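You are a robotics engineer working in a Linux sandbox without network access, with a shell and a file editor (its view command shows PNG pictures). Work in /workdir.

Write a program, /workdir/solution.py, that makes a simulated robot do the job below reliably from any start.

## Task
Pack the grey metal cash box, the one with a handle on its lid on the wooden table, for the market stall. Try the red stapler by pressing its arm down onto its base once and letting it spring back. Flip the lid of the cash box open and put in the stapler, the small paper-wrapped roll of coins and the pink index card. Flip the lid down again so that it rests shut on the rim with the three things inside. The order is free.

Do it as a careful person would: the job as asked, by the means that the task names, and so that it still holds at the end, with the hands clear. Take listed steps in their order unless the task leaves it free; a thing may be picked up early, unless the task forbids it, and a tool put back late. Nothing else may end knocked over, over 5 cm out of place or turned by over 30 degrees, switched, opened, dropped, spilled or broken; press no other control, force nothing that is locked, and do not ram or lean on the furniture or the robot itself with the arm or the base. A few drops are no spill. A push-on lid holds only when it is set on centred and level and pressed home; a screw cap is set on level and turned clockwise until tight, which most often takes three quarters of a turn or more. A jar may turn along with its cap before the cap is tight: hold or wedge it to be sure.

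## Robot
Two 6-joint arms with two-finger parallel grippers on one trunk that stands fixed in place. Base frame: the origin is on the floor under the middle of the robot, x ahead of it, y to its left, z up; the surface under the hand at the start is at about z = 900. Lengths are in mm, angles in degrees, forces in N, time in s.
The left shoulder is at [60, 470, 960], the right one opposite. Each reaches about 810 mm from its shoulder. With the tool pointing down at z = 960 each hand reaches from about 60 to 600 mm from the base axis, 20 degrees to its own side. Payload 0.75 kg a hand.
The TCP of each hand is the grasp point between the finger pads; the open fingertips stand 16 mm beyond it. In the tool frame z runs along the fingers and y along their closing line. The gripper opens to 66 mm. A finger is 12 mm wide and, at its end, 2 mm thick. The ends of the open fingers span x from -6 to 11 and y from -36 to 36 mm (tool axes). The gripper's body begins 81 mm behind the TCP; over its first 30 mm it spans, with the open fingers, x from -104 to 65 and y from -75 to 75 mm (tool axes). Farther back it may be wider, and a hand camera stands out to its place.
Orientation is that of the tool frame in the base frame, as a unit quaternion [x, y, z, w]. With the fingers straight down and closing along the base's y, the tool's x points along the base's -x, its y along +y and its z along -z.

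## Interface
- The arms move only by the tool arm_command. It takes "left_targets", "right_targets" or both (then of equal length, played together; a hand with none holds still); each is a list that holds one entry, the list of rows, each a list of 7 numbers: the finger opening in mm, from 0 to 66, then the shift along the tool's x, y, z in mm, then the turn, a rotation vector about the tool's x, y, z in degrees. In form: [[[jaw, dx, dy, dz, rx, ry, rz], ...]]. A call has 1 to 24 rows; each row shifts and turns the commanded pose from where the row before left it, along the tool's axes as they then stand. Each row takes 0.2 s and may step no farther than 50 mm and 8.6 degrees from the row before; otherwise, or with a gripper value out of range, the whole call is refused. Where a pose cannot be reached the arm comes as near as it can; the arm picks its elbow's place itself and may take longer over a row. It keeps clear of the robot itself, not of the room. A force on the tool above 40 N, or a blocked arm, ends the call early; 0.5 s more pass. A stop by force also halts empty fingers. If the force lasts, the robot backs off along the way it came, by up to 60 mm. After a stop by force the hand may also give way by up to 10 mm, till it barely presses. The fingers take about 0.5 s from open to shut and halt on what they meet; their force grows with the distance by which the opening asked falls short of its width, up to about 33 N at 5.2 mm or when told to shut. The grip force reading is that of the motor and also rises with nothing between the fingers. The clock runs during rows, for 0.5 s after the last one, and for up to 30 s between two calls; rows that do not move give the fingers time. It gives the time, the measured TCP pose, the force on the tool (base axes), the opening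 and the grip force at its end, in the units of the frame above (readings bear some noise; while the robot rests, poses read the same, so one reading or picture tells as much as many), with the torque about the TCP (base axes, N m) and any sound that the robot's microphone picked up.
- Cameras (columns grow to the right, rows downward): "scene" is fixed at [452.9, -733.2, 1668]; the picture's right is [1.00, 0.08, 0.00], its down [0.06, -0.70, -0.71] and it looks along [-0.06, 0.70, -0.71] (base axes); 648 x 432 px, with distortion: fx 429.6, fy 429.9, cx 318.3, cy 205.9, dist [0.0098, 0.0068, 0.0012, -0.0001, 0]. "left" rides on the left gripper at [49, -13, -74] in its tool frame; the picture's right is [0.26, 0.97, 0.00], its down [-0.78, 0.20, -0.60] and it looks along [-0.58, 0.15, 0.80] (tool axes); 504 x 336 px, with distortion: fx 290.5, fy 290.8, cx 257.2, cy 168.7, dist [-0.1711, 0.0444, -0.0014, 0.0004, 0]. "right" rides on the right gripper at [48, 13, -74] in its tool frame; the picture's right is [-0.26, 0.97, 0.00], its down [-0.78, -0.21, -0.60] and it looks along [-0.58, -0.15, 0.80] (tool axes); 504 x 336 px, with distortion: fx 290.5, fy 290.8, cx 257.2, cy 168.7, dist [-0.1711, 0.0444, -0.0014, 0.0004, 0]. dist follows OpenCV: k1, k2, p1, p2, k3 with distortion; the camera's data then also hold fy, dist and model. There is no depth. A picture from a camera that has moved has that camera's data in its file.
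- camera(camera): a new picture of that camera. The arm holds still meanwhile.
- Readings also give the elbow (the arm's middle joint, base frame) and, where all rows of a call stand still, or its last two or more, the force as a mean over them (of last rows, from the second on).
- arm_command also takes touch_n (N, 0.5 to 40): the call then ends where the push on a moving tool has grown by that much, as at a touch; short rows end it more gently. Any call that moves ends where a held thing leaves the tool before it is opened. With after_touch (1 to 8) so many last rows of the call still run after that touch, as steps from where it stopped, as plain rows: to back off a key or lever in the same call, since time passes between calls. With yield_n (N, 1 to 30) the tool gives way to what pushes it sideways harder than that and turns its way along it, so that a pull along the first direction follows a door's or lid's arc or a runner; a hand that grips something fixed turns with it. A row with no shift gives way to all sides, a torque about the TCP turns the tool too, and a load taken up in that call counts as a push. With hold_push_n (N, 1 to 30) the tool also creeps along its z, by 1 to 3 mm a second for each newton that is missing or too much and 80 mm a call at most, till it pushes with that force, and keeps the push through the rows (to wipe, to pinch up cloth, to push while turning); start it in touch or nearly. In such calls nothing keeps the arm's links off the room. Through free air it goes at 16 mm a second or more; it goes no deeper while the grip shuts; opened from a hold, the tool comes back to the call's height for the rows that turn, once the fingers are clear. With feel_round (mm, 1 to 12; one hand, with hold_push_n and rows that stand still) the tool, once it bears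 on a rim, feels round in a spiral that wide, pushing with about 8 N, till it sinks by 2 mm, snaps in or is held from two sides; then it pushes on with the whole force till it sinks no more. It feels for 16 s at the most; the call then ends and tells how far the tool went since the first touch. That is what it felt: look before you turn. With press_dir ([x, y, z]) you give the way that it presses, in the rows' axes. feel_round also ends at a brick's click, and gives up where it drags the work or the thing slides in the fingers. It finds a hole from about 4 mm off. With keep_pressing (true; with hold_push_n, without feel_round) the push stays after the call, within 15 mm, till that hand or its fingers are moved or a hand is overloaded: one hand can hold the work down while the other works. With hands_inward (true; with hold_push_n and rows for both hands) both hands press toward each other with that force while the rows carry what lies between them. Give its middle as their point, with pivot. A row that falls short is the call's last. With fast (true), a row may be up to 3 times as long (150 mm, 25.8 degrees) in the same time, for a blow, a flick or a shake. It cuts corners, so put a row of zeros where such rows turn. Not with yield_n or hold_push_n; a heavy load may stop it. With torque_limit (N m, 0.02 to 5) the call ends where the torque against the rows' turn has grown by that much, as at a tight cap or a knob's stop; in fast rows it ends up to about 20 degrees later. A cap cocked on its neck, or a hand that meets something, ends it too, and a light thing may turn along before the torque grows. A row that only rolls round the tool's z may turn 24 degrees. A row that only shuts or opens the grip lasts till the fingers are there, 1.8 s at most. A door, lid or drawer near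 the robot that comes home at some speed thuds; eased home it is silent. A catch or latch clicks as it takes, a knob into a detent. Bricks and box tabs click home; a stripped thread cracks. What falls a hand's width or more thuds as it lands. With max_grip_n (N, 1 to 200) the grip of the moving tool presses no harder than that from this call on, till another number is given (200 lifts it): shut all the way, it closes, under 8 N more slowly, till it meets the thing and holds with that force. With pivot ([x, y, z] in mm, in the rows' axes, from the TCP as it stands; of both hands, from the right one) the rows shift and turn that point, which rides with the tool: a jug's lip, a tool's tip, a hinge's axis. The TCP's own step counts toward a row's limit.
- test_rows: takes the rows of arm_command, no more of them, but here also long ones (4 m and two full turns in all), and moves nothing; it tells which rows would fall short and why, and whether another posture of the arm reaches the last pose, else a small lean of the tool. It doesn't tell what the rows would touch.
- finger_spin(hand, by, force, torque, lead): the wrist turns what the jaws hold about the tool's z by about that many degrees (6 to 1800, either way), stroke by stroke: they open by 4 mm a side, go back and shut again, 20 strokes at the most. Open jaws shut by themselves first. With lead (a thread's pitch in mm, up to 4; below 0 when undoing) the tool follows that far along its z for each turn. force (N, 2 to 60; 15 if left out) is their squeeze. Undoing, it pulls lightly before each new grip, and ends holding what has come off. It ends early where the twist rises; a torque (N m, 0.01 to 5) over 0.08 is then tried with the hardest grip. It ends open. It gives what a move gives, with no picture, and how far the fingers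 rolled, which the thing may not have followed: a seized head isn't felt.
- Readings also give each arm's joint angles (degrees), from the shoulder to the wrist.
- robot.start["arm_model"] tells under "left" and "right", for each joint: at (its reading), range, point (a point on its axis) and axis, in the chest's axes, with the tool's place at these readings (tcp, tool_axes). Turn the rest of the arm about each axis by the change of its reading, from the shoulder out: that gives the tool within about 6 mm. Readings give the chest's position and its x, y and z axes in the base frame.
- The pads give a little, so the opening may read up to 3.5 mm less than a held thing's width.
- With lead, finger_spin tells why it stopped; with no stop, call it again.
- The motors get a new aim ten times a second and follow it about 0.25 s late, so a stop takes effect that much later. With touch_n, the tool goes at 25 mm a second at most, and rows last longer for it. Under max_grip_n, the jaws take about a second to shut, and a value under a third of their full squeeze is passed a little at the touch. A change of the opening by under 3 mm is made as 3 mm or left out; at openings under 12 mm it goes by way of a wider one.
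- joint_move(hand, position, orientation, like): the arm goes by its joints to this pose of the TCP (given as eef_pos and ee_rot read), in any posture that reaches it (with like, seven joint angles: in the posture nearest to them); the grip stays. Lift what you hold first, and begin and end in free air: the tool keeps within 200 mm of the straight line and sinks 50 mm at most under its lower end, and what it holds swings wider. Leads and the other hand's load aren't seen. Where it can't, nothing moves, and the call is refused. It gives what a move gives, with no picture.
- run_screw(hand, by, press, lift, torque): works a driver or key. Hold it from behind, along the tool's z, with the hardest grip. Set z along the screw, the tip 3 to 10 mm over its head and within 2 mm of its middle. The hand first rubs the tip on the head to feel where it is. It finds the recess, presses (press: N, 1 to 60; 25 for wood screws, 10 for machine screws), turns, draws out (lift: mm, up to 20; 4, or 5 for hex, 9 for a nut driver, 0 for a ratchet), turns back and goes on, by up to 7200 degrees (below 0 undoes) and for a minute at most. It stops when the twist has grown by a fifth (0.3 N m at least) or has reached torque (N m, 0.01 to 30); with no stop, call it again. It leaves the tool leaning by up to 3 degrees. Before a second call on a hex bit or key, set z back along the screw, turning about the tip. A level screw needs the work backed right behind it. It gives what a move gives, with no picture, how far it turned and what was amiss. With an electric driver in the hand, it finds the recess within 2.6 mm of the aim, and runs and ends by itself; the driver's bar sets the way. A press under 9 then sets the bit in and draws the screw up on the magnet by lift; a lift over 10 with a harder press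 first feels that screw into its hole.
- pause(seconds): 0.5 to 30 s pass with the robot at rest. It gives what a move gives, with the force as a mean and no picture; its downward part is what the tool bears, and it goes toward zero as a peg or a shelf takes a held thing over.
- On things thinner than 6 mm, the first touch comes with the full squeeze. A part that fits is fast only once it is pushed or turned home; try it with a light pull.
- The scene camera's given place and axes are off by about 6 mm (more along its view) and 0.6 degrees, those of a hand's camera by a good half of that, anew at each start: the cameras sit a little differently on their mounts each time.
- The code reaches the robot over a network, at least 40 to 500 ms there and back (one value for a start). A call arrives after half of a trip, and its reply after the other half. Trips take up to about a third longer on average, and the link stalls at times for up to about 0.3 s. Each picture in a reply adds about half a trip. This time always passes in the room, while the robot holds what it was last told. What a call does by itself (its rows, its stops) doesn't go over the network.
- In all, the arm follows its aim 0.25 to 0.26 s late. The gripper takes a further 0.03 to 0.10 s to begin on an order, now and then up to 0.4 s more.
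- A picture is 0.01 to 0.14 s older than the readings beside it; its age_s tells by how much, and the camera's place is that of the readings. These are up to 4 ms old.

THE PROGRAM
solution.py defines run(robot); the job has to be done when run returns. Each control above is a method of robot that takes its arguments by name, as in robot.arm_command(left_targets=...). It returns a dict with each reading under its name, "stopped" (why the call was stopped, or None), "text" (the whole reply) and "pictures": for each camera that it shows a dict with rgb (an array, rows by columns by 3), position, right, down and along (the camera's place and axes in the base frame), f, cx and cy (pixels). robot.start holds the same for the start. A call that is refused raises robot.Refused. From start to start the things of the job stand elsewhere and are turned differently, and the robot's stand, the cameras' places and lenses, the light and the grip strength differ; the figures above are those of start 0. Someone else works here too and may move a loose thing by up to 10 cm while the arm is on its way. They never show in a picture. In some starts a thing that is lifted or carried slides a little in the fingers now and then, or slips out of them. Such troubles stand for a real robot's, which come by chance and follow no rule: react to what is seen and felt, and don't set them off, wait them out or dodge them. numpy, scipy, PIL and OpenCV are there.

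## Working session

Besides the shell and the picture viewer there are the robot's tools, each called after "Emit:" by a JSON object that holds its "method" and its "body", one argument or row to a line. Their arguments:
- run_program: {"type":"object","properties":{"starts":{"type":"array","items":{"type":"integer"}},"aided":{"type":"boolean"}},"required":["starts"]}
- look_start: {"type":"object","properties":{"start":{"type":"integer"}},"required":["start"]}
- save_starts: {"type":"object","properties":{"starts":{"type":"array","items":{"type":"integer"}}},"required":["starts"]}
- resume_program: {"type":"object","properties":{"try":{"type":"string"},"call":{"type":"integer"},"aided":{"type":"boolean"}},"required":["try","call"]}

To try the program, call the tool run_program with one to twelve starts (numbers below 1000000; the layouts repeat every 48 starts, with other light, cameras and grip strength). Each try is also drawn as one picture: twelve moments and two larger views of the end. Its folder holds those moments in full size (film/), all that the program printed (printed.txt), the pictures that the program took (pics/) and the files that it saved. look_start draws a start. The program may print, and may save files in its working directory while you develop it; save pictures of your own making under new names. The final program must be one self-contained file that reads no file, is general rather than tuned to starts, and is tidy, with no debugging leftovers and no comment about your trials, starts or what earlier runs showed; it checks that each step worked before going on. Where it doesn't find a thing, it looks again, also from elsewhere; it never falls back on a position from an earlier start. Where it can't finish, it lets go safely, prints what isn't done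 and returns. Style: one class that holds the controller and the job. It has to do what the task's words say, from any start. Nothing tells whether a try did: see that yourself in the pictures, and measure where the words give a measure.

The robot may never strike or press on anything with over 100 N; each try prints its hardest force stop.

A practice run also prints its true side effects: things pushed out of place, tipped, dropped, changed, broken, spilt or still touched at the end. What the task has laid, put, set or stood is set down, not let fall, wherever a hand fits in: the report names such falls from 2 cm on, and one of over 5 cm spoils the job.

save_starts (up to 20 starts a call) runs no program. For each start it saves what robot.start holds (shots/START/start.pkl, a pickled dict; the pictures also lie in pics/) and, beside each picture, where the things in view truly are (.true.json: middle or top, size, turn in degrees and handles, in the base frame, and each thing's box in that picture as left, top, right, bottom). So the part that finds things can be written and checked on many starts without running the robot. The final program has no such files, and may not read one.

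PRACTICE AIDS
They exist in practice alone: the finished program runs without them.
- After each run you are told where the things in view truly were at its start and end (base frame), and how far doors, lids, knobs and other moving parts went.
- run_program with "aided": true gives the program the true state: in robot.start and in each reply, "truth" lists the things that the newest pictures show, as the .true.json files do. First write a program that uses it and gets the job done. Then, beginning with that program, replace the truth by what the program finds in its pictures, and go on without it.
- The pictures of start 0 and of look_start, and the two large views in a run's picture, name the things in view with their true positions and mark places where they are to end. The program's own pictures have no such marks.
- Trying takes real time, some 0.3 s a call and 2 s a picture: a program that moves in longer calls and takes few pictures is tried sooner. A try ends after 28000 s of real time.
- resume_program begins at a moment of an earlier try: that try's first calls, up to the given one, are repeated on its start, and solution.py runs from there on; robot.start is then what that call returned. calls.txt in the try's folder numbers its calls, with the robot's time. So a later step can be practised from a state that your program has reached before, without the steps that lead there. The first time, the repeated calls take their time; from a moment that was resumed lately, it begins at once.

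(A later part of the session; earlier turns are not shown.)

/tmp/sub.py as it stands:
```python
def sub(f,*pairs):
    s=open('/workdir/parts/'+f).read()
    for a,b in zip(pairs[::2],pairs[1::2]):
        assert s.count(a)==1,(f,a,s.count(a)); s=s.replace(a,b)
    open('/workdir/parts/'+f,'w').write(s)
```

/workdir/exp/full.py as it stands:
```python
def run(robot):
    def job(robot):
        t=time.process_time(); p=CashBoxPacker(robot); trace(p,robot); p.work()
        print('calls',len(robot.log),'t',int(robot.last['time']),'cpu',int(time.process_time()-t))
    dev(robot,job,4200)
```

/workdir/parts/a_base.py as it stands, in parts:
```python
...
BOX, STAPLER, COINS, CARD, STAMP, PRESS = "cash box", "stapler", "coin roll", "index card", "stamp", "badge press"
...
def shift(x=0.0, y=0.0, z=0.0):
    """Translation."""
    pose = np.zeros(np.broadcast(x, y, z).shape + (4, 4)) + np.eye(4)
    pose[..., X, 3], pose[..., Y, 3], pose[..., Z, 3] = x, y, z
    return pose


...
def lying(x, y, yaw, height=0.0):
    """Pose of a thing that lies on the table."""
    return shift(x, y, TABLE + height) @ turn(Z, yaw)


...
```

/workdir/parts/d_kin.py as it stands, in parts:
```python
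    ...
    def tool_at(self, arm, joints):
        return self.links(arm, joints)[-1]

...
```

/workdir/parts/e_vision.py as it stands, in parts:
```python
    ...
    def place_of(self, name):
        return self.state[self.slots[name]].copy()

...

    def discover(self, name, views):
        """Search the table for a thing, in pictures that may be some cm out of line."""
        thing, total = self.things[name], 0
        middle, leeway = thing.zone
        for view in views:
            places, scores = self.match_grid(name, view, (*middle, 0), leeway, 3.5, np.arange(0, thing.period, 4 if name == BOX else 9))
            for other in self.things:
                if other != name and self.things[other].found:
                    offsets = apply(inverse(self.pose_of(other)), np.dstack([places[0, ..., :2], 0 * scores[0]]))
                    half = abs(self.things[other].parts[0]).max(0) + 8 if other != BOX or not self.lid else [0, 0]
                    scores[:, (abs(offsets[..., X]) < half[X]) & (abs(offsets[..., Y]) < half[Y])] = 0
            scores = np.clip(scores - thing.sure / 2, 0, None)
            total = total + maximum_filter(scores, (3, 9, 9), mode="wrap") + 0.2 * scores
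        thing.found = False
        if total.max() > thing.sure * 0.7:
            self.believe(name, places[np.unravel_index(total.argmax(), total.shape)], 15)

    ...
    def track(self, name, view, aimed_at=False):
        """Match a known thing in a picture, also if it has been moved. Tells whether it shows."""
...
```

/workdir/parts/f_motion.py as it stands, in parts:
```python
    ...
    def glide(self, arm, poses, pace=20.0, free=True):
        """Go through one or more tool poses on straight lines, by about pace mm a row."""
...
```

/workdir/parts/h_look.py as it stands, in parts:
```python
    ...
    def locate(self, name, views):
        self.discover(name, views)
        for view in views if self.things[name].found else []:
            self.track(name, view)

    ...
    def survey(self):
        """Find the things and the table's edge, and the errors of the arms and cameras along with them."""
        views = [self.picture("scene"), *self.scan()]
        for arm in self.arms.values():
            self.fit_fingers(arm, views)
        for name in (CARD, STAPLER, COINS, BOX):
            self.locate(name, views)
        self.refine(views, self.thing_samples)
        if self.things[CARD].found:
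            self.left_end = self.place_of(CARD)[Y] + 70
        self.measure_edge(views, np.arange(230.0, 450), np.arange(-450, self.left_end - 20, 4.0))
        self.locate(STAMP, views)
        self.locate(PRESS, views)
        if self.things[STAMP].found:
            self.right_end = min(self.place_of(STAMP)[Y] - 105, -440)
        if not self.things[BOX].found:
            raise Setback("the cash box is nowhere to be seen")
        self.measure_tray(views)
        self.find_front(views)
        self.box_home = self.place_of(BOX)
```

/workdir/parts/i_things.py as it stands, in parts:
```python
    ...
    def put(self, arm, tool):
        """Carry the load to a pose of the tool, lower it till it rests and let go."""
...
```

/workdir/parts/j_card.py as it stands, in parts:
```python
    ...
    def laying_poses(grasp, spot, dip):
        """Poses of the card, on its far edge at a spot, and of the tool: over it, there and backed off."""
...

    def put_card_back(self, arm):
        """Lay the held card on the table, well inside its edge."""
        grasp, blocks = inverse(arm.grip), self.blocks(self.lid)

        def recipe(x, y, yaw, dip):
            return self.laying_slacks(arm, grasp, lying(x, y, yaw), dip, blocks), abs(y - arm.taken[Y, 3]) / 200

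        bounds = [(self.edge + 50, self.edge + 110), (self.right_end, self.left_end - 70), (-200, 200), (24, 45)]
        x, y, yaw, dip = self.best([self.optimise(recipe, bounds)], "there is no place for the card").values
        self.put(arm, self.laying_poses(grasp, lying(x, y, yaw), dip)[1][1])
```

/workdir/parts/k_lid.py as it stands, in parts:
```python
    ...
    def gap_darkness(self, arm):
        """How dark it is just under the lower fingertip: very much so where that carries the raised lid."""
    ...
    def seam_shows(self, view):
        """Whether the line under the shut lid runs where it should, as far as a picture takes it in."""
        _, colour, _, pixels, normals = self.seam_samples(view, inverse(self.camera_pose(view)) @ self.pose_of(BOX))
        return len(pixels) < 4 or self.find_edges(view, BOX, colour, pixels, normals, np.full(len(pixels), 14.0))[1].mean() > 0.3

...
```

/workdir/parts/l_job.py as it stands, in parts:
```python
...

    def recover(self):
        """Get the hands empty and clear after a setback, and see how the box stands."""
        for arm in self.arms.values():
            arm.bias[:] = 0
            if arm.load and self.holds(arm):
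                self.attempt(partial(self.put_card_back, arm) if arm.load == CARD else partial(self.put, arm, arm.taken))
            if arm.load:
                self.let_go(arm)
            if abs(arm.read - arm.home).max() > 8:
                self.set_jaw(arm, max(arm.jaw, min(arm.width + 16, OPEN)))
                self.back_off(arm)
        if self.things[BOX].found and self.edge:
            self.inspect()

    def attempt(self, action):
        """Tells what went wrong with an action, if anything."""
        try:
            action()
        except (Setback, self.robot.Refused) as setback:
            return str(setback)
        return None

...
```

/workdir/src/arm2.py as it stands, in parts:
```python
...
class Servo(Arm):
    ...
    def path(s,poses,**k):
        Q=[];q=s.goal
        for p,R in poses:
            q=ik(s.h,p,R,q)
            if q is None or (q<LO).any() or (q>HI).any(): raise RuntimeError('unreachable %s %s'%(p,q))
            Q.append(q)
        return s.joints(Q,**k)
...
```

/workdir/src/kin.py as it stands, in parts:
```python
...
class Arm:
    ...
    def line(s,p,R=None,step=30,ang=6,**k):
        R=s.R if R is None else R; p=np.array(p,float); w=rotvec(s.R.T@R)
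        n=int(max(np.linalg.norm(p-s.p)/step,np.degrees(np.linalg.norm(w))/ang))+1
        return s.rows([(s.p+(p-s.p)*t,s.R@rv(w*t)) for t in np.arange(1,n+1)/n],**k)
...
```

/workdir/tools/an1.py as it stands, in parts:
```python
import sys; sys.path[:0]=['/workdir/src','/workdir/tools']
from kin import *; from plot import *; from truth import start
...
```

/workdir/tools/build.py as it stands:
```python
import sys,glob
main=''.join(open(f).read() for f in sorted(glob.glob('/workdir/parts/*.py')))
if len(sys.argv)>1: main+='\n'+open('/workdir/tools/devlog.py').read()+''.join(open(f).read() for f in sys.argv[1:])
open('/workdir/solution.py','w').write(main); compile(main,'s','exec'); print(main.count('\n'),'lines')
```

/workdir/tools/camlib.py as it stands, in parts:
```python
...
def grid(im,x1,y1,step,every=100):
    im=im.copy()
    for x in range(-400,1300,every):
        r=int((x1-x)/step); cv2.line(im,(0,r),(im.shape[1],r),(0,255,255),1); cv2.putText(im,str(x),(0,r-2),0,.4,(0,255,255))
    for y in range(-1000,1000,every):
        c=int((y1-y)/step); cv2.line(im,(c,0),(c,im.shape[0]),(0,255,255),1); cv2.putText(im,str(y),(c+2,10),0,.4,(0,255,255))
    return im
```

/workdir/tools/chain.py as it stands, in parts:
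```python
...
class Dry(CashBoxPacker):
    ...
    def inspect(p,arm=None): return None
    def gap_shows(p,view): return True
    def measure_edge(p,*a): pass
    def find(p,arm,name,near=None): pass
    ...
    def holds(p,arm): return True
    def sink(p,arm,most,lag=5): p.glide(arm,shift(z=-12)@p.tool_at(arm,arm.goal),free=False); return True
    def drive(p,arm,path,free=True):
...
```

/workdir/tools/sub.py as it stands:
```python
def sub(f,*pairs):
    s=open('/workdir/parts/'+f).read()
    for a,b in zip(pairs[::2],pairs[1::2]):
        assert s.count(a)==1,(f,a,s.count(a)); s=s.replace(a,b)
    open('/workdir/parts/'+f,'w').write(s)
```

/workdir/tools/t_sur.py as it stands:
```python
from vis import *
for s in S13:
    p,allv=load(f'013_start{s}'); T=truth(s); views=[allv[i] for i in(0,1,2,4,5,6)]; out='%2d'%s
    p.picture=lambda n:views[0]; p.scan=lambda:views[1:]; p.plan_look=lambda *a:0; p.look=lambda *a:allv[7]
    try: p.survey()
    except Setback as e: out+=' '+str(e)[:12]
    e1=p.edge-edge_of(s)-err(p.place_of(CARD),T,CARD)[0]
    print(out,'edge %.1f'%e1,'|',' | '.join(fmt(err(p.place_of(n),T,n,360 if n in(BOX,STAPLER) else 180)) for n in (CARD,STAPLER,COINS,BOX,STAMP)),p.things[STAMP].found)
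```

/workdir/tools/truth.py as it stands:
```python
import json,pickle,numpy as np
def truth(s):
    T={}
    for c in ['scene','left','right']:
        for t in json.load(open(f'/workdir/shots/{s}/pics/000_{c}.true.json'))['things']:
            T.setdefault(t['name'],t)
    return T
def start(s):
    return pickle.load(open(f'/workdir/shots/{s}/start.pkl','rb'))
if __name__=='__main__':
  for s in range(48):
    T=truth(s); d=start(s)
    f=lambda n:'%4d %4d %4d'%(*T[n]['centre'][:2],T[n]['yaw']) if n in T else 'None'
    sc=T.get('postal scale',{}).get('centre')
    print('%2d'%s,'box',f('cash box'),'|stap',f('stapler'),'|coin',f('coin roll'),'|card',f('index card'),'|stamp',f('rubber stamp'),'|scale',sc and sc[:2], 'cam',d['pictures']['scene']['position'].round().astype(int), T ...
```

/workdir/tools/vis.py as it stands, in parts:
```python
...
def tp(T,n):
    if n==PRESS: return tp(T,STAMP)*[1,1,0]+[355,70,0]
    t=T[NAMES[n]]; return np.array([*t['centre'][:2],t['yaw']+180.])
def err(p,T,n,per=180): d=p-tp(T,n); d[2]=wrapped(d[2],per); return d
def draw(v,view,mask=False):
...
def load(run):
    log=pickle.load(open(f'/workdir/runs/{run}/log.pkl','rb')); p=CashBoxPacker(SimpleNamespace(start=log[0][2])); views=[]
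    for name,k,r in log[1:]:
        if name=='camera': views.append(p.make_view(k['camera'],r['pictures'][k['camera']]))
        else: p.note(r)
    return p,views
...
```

```bash
cd /workdir; cat > /tmp/e.py <<'E'
import sys; sys.path.insert(0,'/workdir/tools')
from sub import sub
sub('l_job.py',
'''            if arm.load and self.holds(arm):
                self.attempt(partial(self.put_card_back, arm) if arm.load == CARD else partial(self.put, arm, arm.taken))
            if arm.load:
''','''            for unload in (self.put_back, self.lower_load):
                if arm.load and self.holds(arm):
                    self.attempt(partial(unload, arm))
            if arm.load:
''',
'''    def recover(self):''','''    def put_back(self, arm):
        self.put(arm, self.plan_laying_back(arm) if arm.load == CARD else arm.taken)

    def lower_load(self, arm):
        tool = self.tool(arm)
        self.sink(arm, shift(z=(arm.taken - tool)[Z, 3]) @ tool, 8)

    def recover(self):''')
sub('j_card.py','''    def put_card_back(self, arm):
        """Lay the held card on the table, well inside its edge."""''','''    def plan_laying_back(self, arm):
        """The tool's pose that lays the held card on the table, well inside its edge."""''',
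'''        self.put(arm, self.laying_poses(grasp, lying(x, y, yaw), dip)[1][1])
''','''        return self.laying_poses(grasp, lying(x, y, yaw), dip)[1][1]
''')
E
python3 /tmp/e.py
python3 - <<'E'
s=open('/workdir/tools/chain.py').read()
s=s.replace("def sink(p,arm,most,lag=5): p.glide(arm,shift(z=-12)@p.tool_at(arm,arm.goal),free=False); return True","def sink(p,arm,pose,most,lag=5): p.glide(arm,pose,free=False); return True")
s=s.replace("    def gap_shows(p,view): return True\n","    def seam_shows(p,view): return True\n    def gap_darkness(p,arm): return 1\n")
open('/workdir/tools/chain.py','w').write(s)
E
tools/allchain.sh 22 39 | sh tools/short.sh; cd tools; OMP_NUM_THREADS=1 timeout 500 python3 t_sur.py
```

```text
22 14s MOVE(-16,-22,45) pack:r0.0 pack:r0.1 MOVE(13,27,-45)
39 29s ASIDE(stap) stage:l0.0 stage:l4.2 ASIDE(coin) stage:r4.4 stage:l4.3 ASIDE(stap) stage:l0.5 pack:l2.0 pack:l0.4
 0 the front of edge 0.2 |  -0.2   5.9  -0.0 |   2.1   5.5   0.6 |   3.9   4.2  -0.7 |   4.2   5.5   0.5 |   4.8   9.8   0.5 True
 7 edge -1.4 |  -3.1  -4.1  -0.3 |  -4.5  -1.8   0.0 |  -5.3  -3.9   0.0 |  -5.2  -2.1  -0.5 | -24.5   3.3 -51.9 True
39 edge 0.1 |  -1.5  -2.1  -0.0 |  -1.6  -2.7   0.6 |   0.3  -0.7  -0.1 |  -0.7  -1.6   0.5 |  29.1  44.2 -24.0 True
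12 the front of edge -0.4 |  -8.2  -2.4   0.8 |  -6.3  -2.8   0.0 |  -1.5  -0.8   0.3 |  -3.7   2.8 -179.1 |   4.0  -1.3  12.8 True
36 edge -0.9 |   2.1  -6.5  -0.3 |   1.1  -5.3   0.1 |   1.3  -6.7  -1.4 |  -0.1  -4.8  -0.1 |   6.7  -9.7   4.9 True
38 edge 0.8 |  -4.3  -2.0   0.2 |  -3.1  -3.1   0.8 |  -1.3  -4.9  -0.9 |  -2.8   0.7   0.7 |  -6.0  -6.8  21.6 True
25 edge -1.4 |  -2.4  -3.5   0.2 |  -2.1  -3.7   0.0 |  -3.6  -5.0   1.4 |  -1.0  -4.2   0.5 | -12.0  -8.9  -6.9 True
18 the front of edge -2.4 |   4.1  -1.6  -0.7 |   4.6  -1.1  -0.6 |   0.6  -3.3   1.0 |   1.1  -2.9 -179.7 |   8.8 -10.2  10.9 True
44 the front of edge -0.2 |  -1.4   0.6   0.8 |  -0.6  -0.6  -0.6 |  -0.5  -1.4   1.0 |   0.9   0.7   0.3 |   5.6  -4.1 -26.9 True
22 the front of edge 2.0 |  -3.8  -3.9   0.1 |  -3.1  -2.9   0.6 |  -3.0  -0.2   0.3 |  -4.7  -2.1 179.8 |  -0.4   9.1  14.8 True
17 edge -1.6 |   0.3  -3.7  -0.6 |  -0.9  -4.2  -1.2 |  -1.4  -1.2  -3.3 |  -1.0  -4.7  -0.6 |   1.4  -1.4  13.3 True
35 edge 0.1 |  -4.1   2.1   0.5 |  -4.0   2.1  -0.3 |  -2.3  -0.2  -0.1 |  -3.5   2.1  -0.0 |  -1.0   0.8  19.2 True
```

```bash
cd /workdir/tools; cat mm.py; cat > t_st.py <<'E'
from vis import *
ims=[]
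for s in map(int,sys.argv[1:]):
    p,allv=load(f'013_start{s}'); T=truth(s); views=[allv[i] for i in(0,1,2,4,5,6)]
    p.picture=lambda n:views[0]; p.scan=lambda:views[1:]; p.plan_look=lambda *a:0; p.look=lambda *a:allv[7]
    try: p.survey()
    except Setback as e: pass
    p.discover(STAMP,views); print(s,'disc',err(p.place_of(STAMP),T,STAMP),tp(T,STAMP))
    for v in views:
        r=p.track(STAMP,v); print(v.name,r,err(p.place_of(STAMP),T,STAMP))
    for i in (0,3,4):
        v=views[i]; im=draw(p,v,True); im[...,1]=np.maximum(im[...,1],v.maps['brown']*255); ims.append(cv2.resize(im,(504,336)))
cv2.imwrite('/workdir/view/v.png',np.vstack([np.hstack(ims[i:i+3]) for i in range(0,len(ims),3)]))
E
OMP_NUM_THREADS=1 timeout 500 python3 t_st.py 7 39
```

```text
import sys,cv2,numpy as np,os
def mm(files,out='/workdir/view/v.png',cols=3,scale=1.0):
    ims=[]
    for f in files:
        im=cv2.imread(f) if isinstance(f,str) else f
        im=cv2.resize(im,(int(648*scale),int(432*scale)),interpolation=cv2.INTER_CUBIC)
        if isinstance(f,str): cv2.putText(im,os.path.basename(f)[:-4],(3,14),0,0.5,(0,255,255),1)
        ims.append(im)
    while len(ims)%cols: ims.append(np.zeros_like(ims[0]))
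    cv2.imwrite(out,np.vstack([np.hstack(ims[i:i+cols]) for i in range(0,len(ims),cols)]))
if __name__=='__main__':
    mm(sys.argv[3:],cols=int(sys.argv[1]),scale=float(sys.argv[2]))
7 disc [-11.5   2.  -36. ] [ 400. -430.  270.]
scene False [-11.5   2.  -36. ]
left False [-11.5   2.  -36. ]
left False [-11.5   2.  -36. ]
right True [-13.2  -4.6 -29.5]
right True [-18.1  -1.1 -31.7]
right False [-18.1  -1.1 -31.7]
39 disc [ 5.  -0.5  0. ] [ 450. -235.  270.]
scene True [6.6 9.2 7.3]
left True [3.4 9.5 7.1]
left True [ 1.9 12.6  5.8]
right True [3.5 6.7 3.8]
right True [-13.2 -17.1  -9.8]
right True [ 28.4  43.  -24.2]
```

View /workdir/view/v.png

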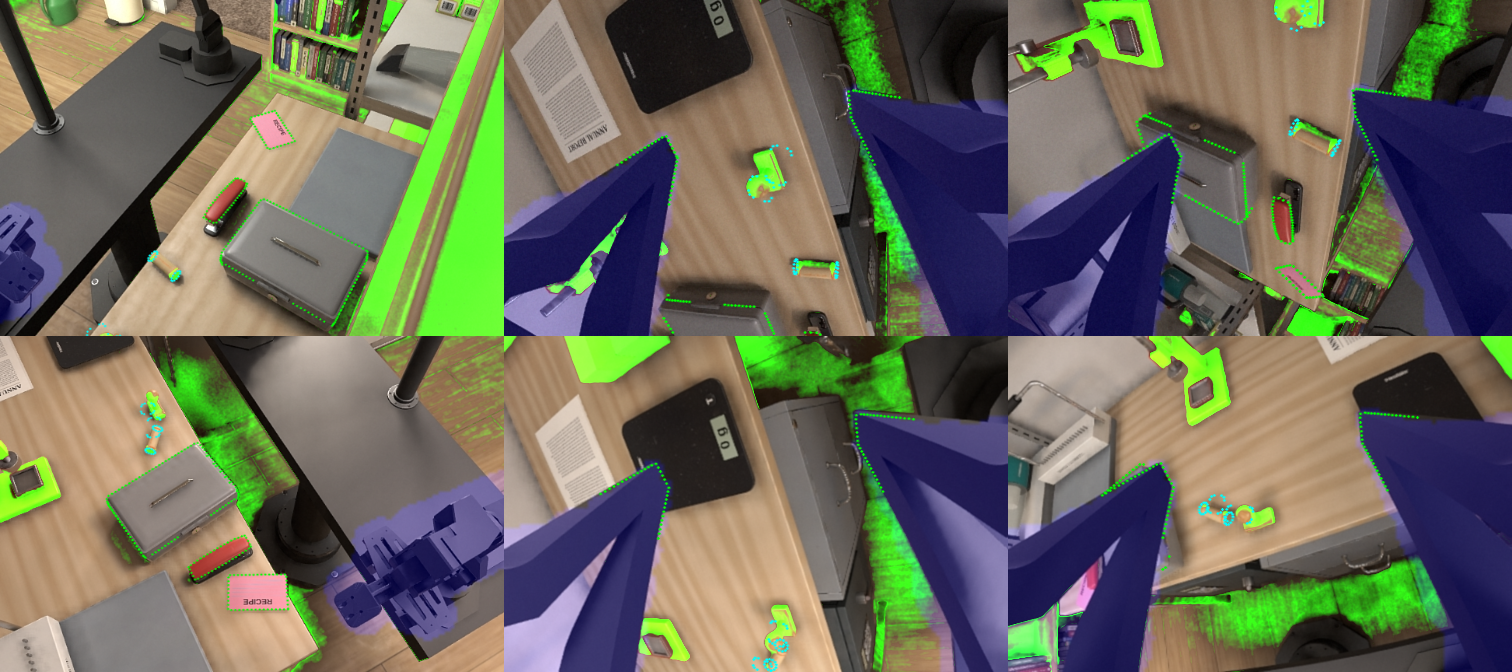

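```bash
cd /workdir/tools; cat > /tmp/e.py <<'E'
import sys; sys.path.insert(0,'/workdir/tools')
from sub import sub
sub('e_vision.py','''    def discover(self, name, views):
        """Search the table for a thing, in pictures that may be some cm out of line."""''','''    def discover(self, name, views, cells=9):
        """Search the table for a thing, in pictures that may be out of line within some cells of the grid."""''',
'maximum_filter(scores, (3, 9, 9), mode="wrap")','maximum_filter(scores, (3, cells, cells), mode="wrap")')
sub('h_look.py','''        self.locate(STAMP, views)
        self.locate(PRESS, views)
''','''        self.discover(STAMP, views, 1)
        self.discover(PRESS, views, 3)
''')
E
python3 /tmp/e.py; sed -i 's/for n in (CARD,STAPLER,COINS,BOX,STAMP)),p.things\[STAMP\].found/for n in (STAMP,PRESS)),p.things[STAMP].found,p.things[PRESS].found/' t_sur.py;  OMP_NUM_THREADS=1 timeout 500 python3 t_sur.py; cd ..; python3 tools/build.py exp/full.py; cp -r parts /tmp/parts_v4
```

```text
 0 the front of edge -1.0 |  10.5   6.5   0.0 |  -1.5   2.5   0.0 True True
 7 edge -1.4 |  -8.0   2.0  36.0 |  -9.5  -2.0   0.0 True True
39 edge 0.2 |   5.0  -4.0   0.0 |  -3.5   2.5   0.0 True True
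12 the front of edge -0.7 |   0.0  -2.5   9.0 |  -8.5  -3.0   0.0 True True
36 edge -1.1 |   3.5 -11.5   0.0 |  -1.5  -8.5   0.0 True True
38 edge 0.8 |  -3.5  -7.0  27.0 |  -8.5   3.0   0.0 True True
25 edge -1.2 | -16.0  -9.0  -9.0 | -10.5  -6.0   0.0 True True
18 the front of edge -1.6 |   7.0  -2.5   0.0 | 114.0  -6.5   0.0 True True
44 the front of edge -0.1 |   8.5  -0.5  -9.0 |   3.5  -4.5   0.0 True True
22 the front of edge 1.6 |   3.5   8.0  18.0 |  -8.5  11.0   0.0 True True
17 edge -0.3 |   6.0   2.5   9.0 |  -2.5  -5.0   0.0 True True
35 edge 0.1 |   2.5  -4.0   9.0 |  -6.0   6.0   0.0 True True
1995 lines
```

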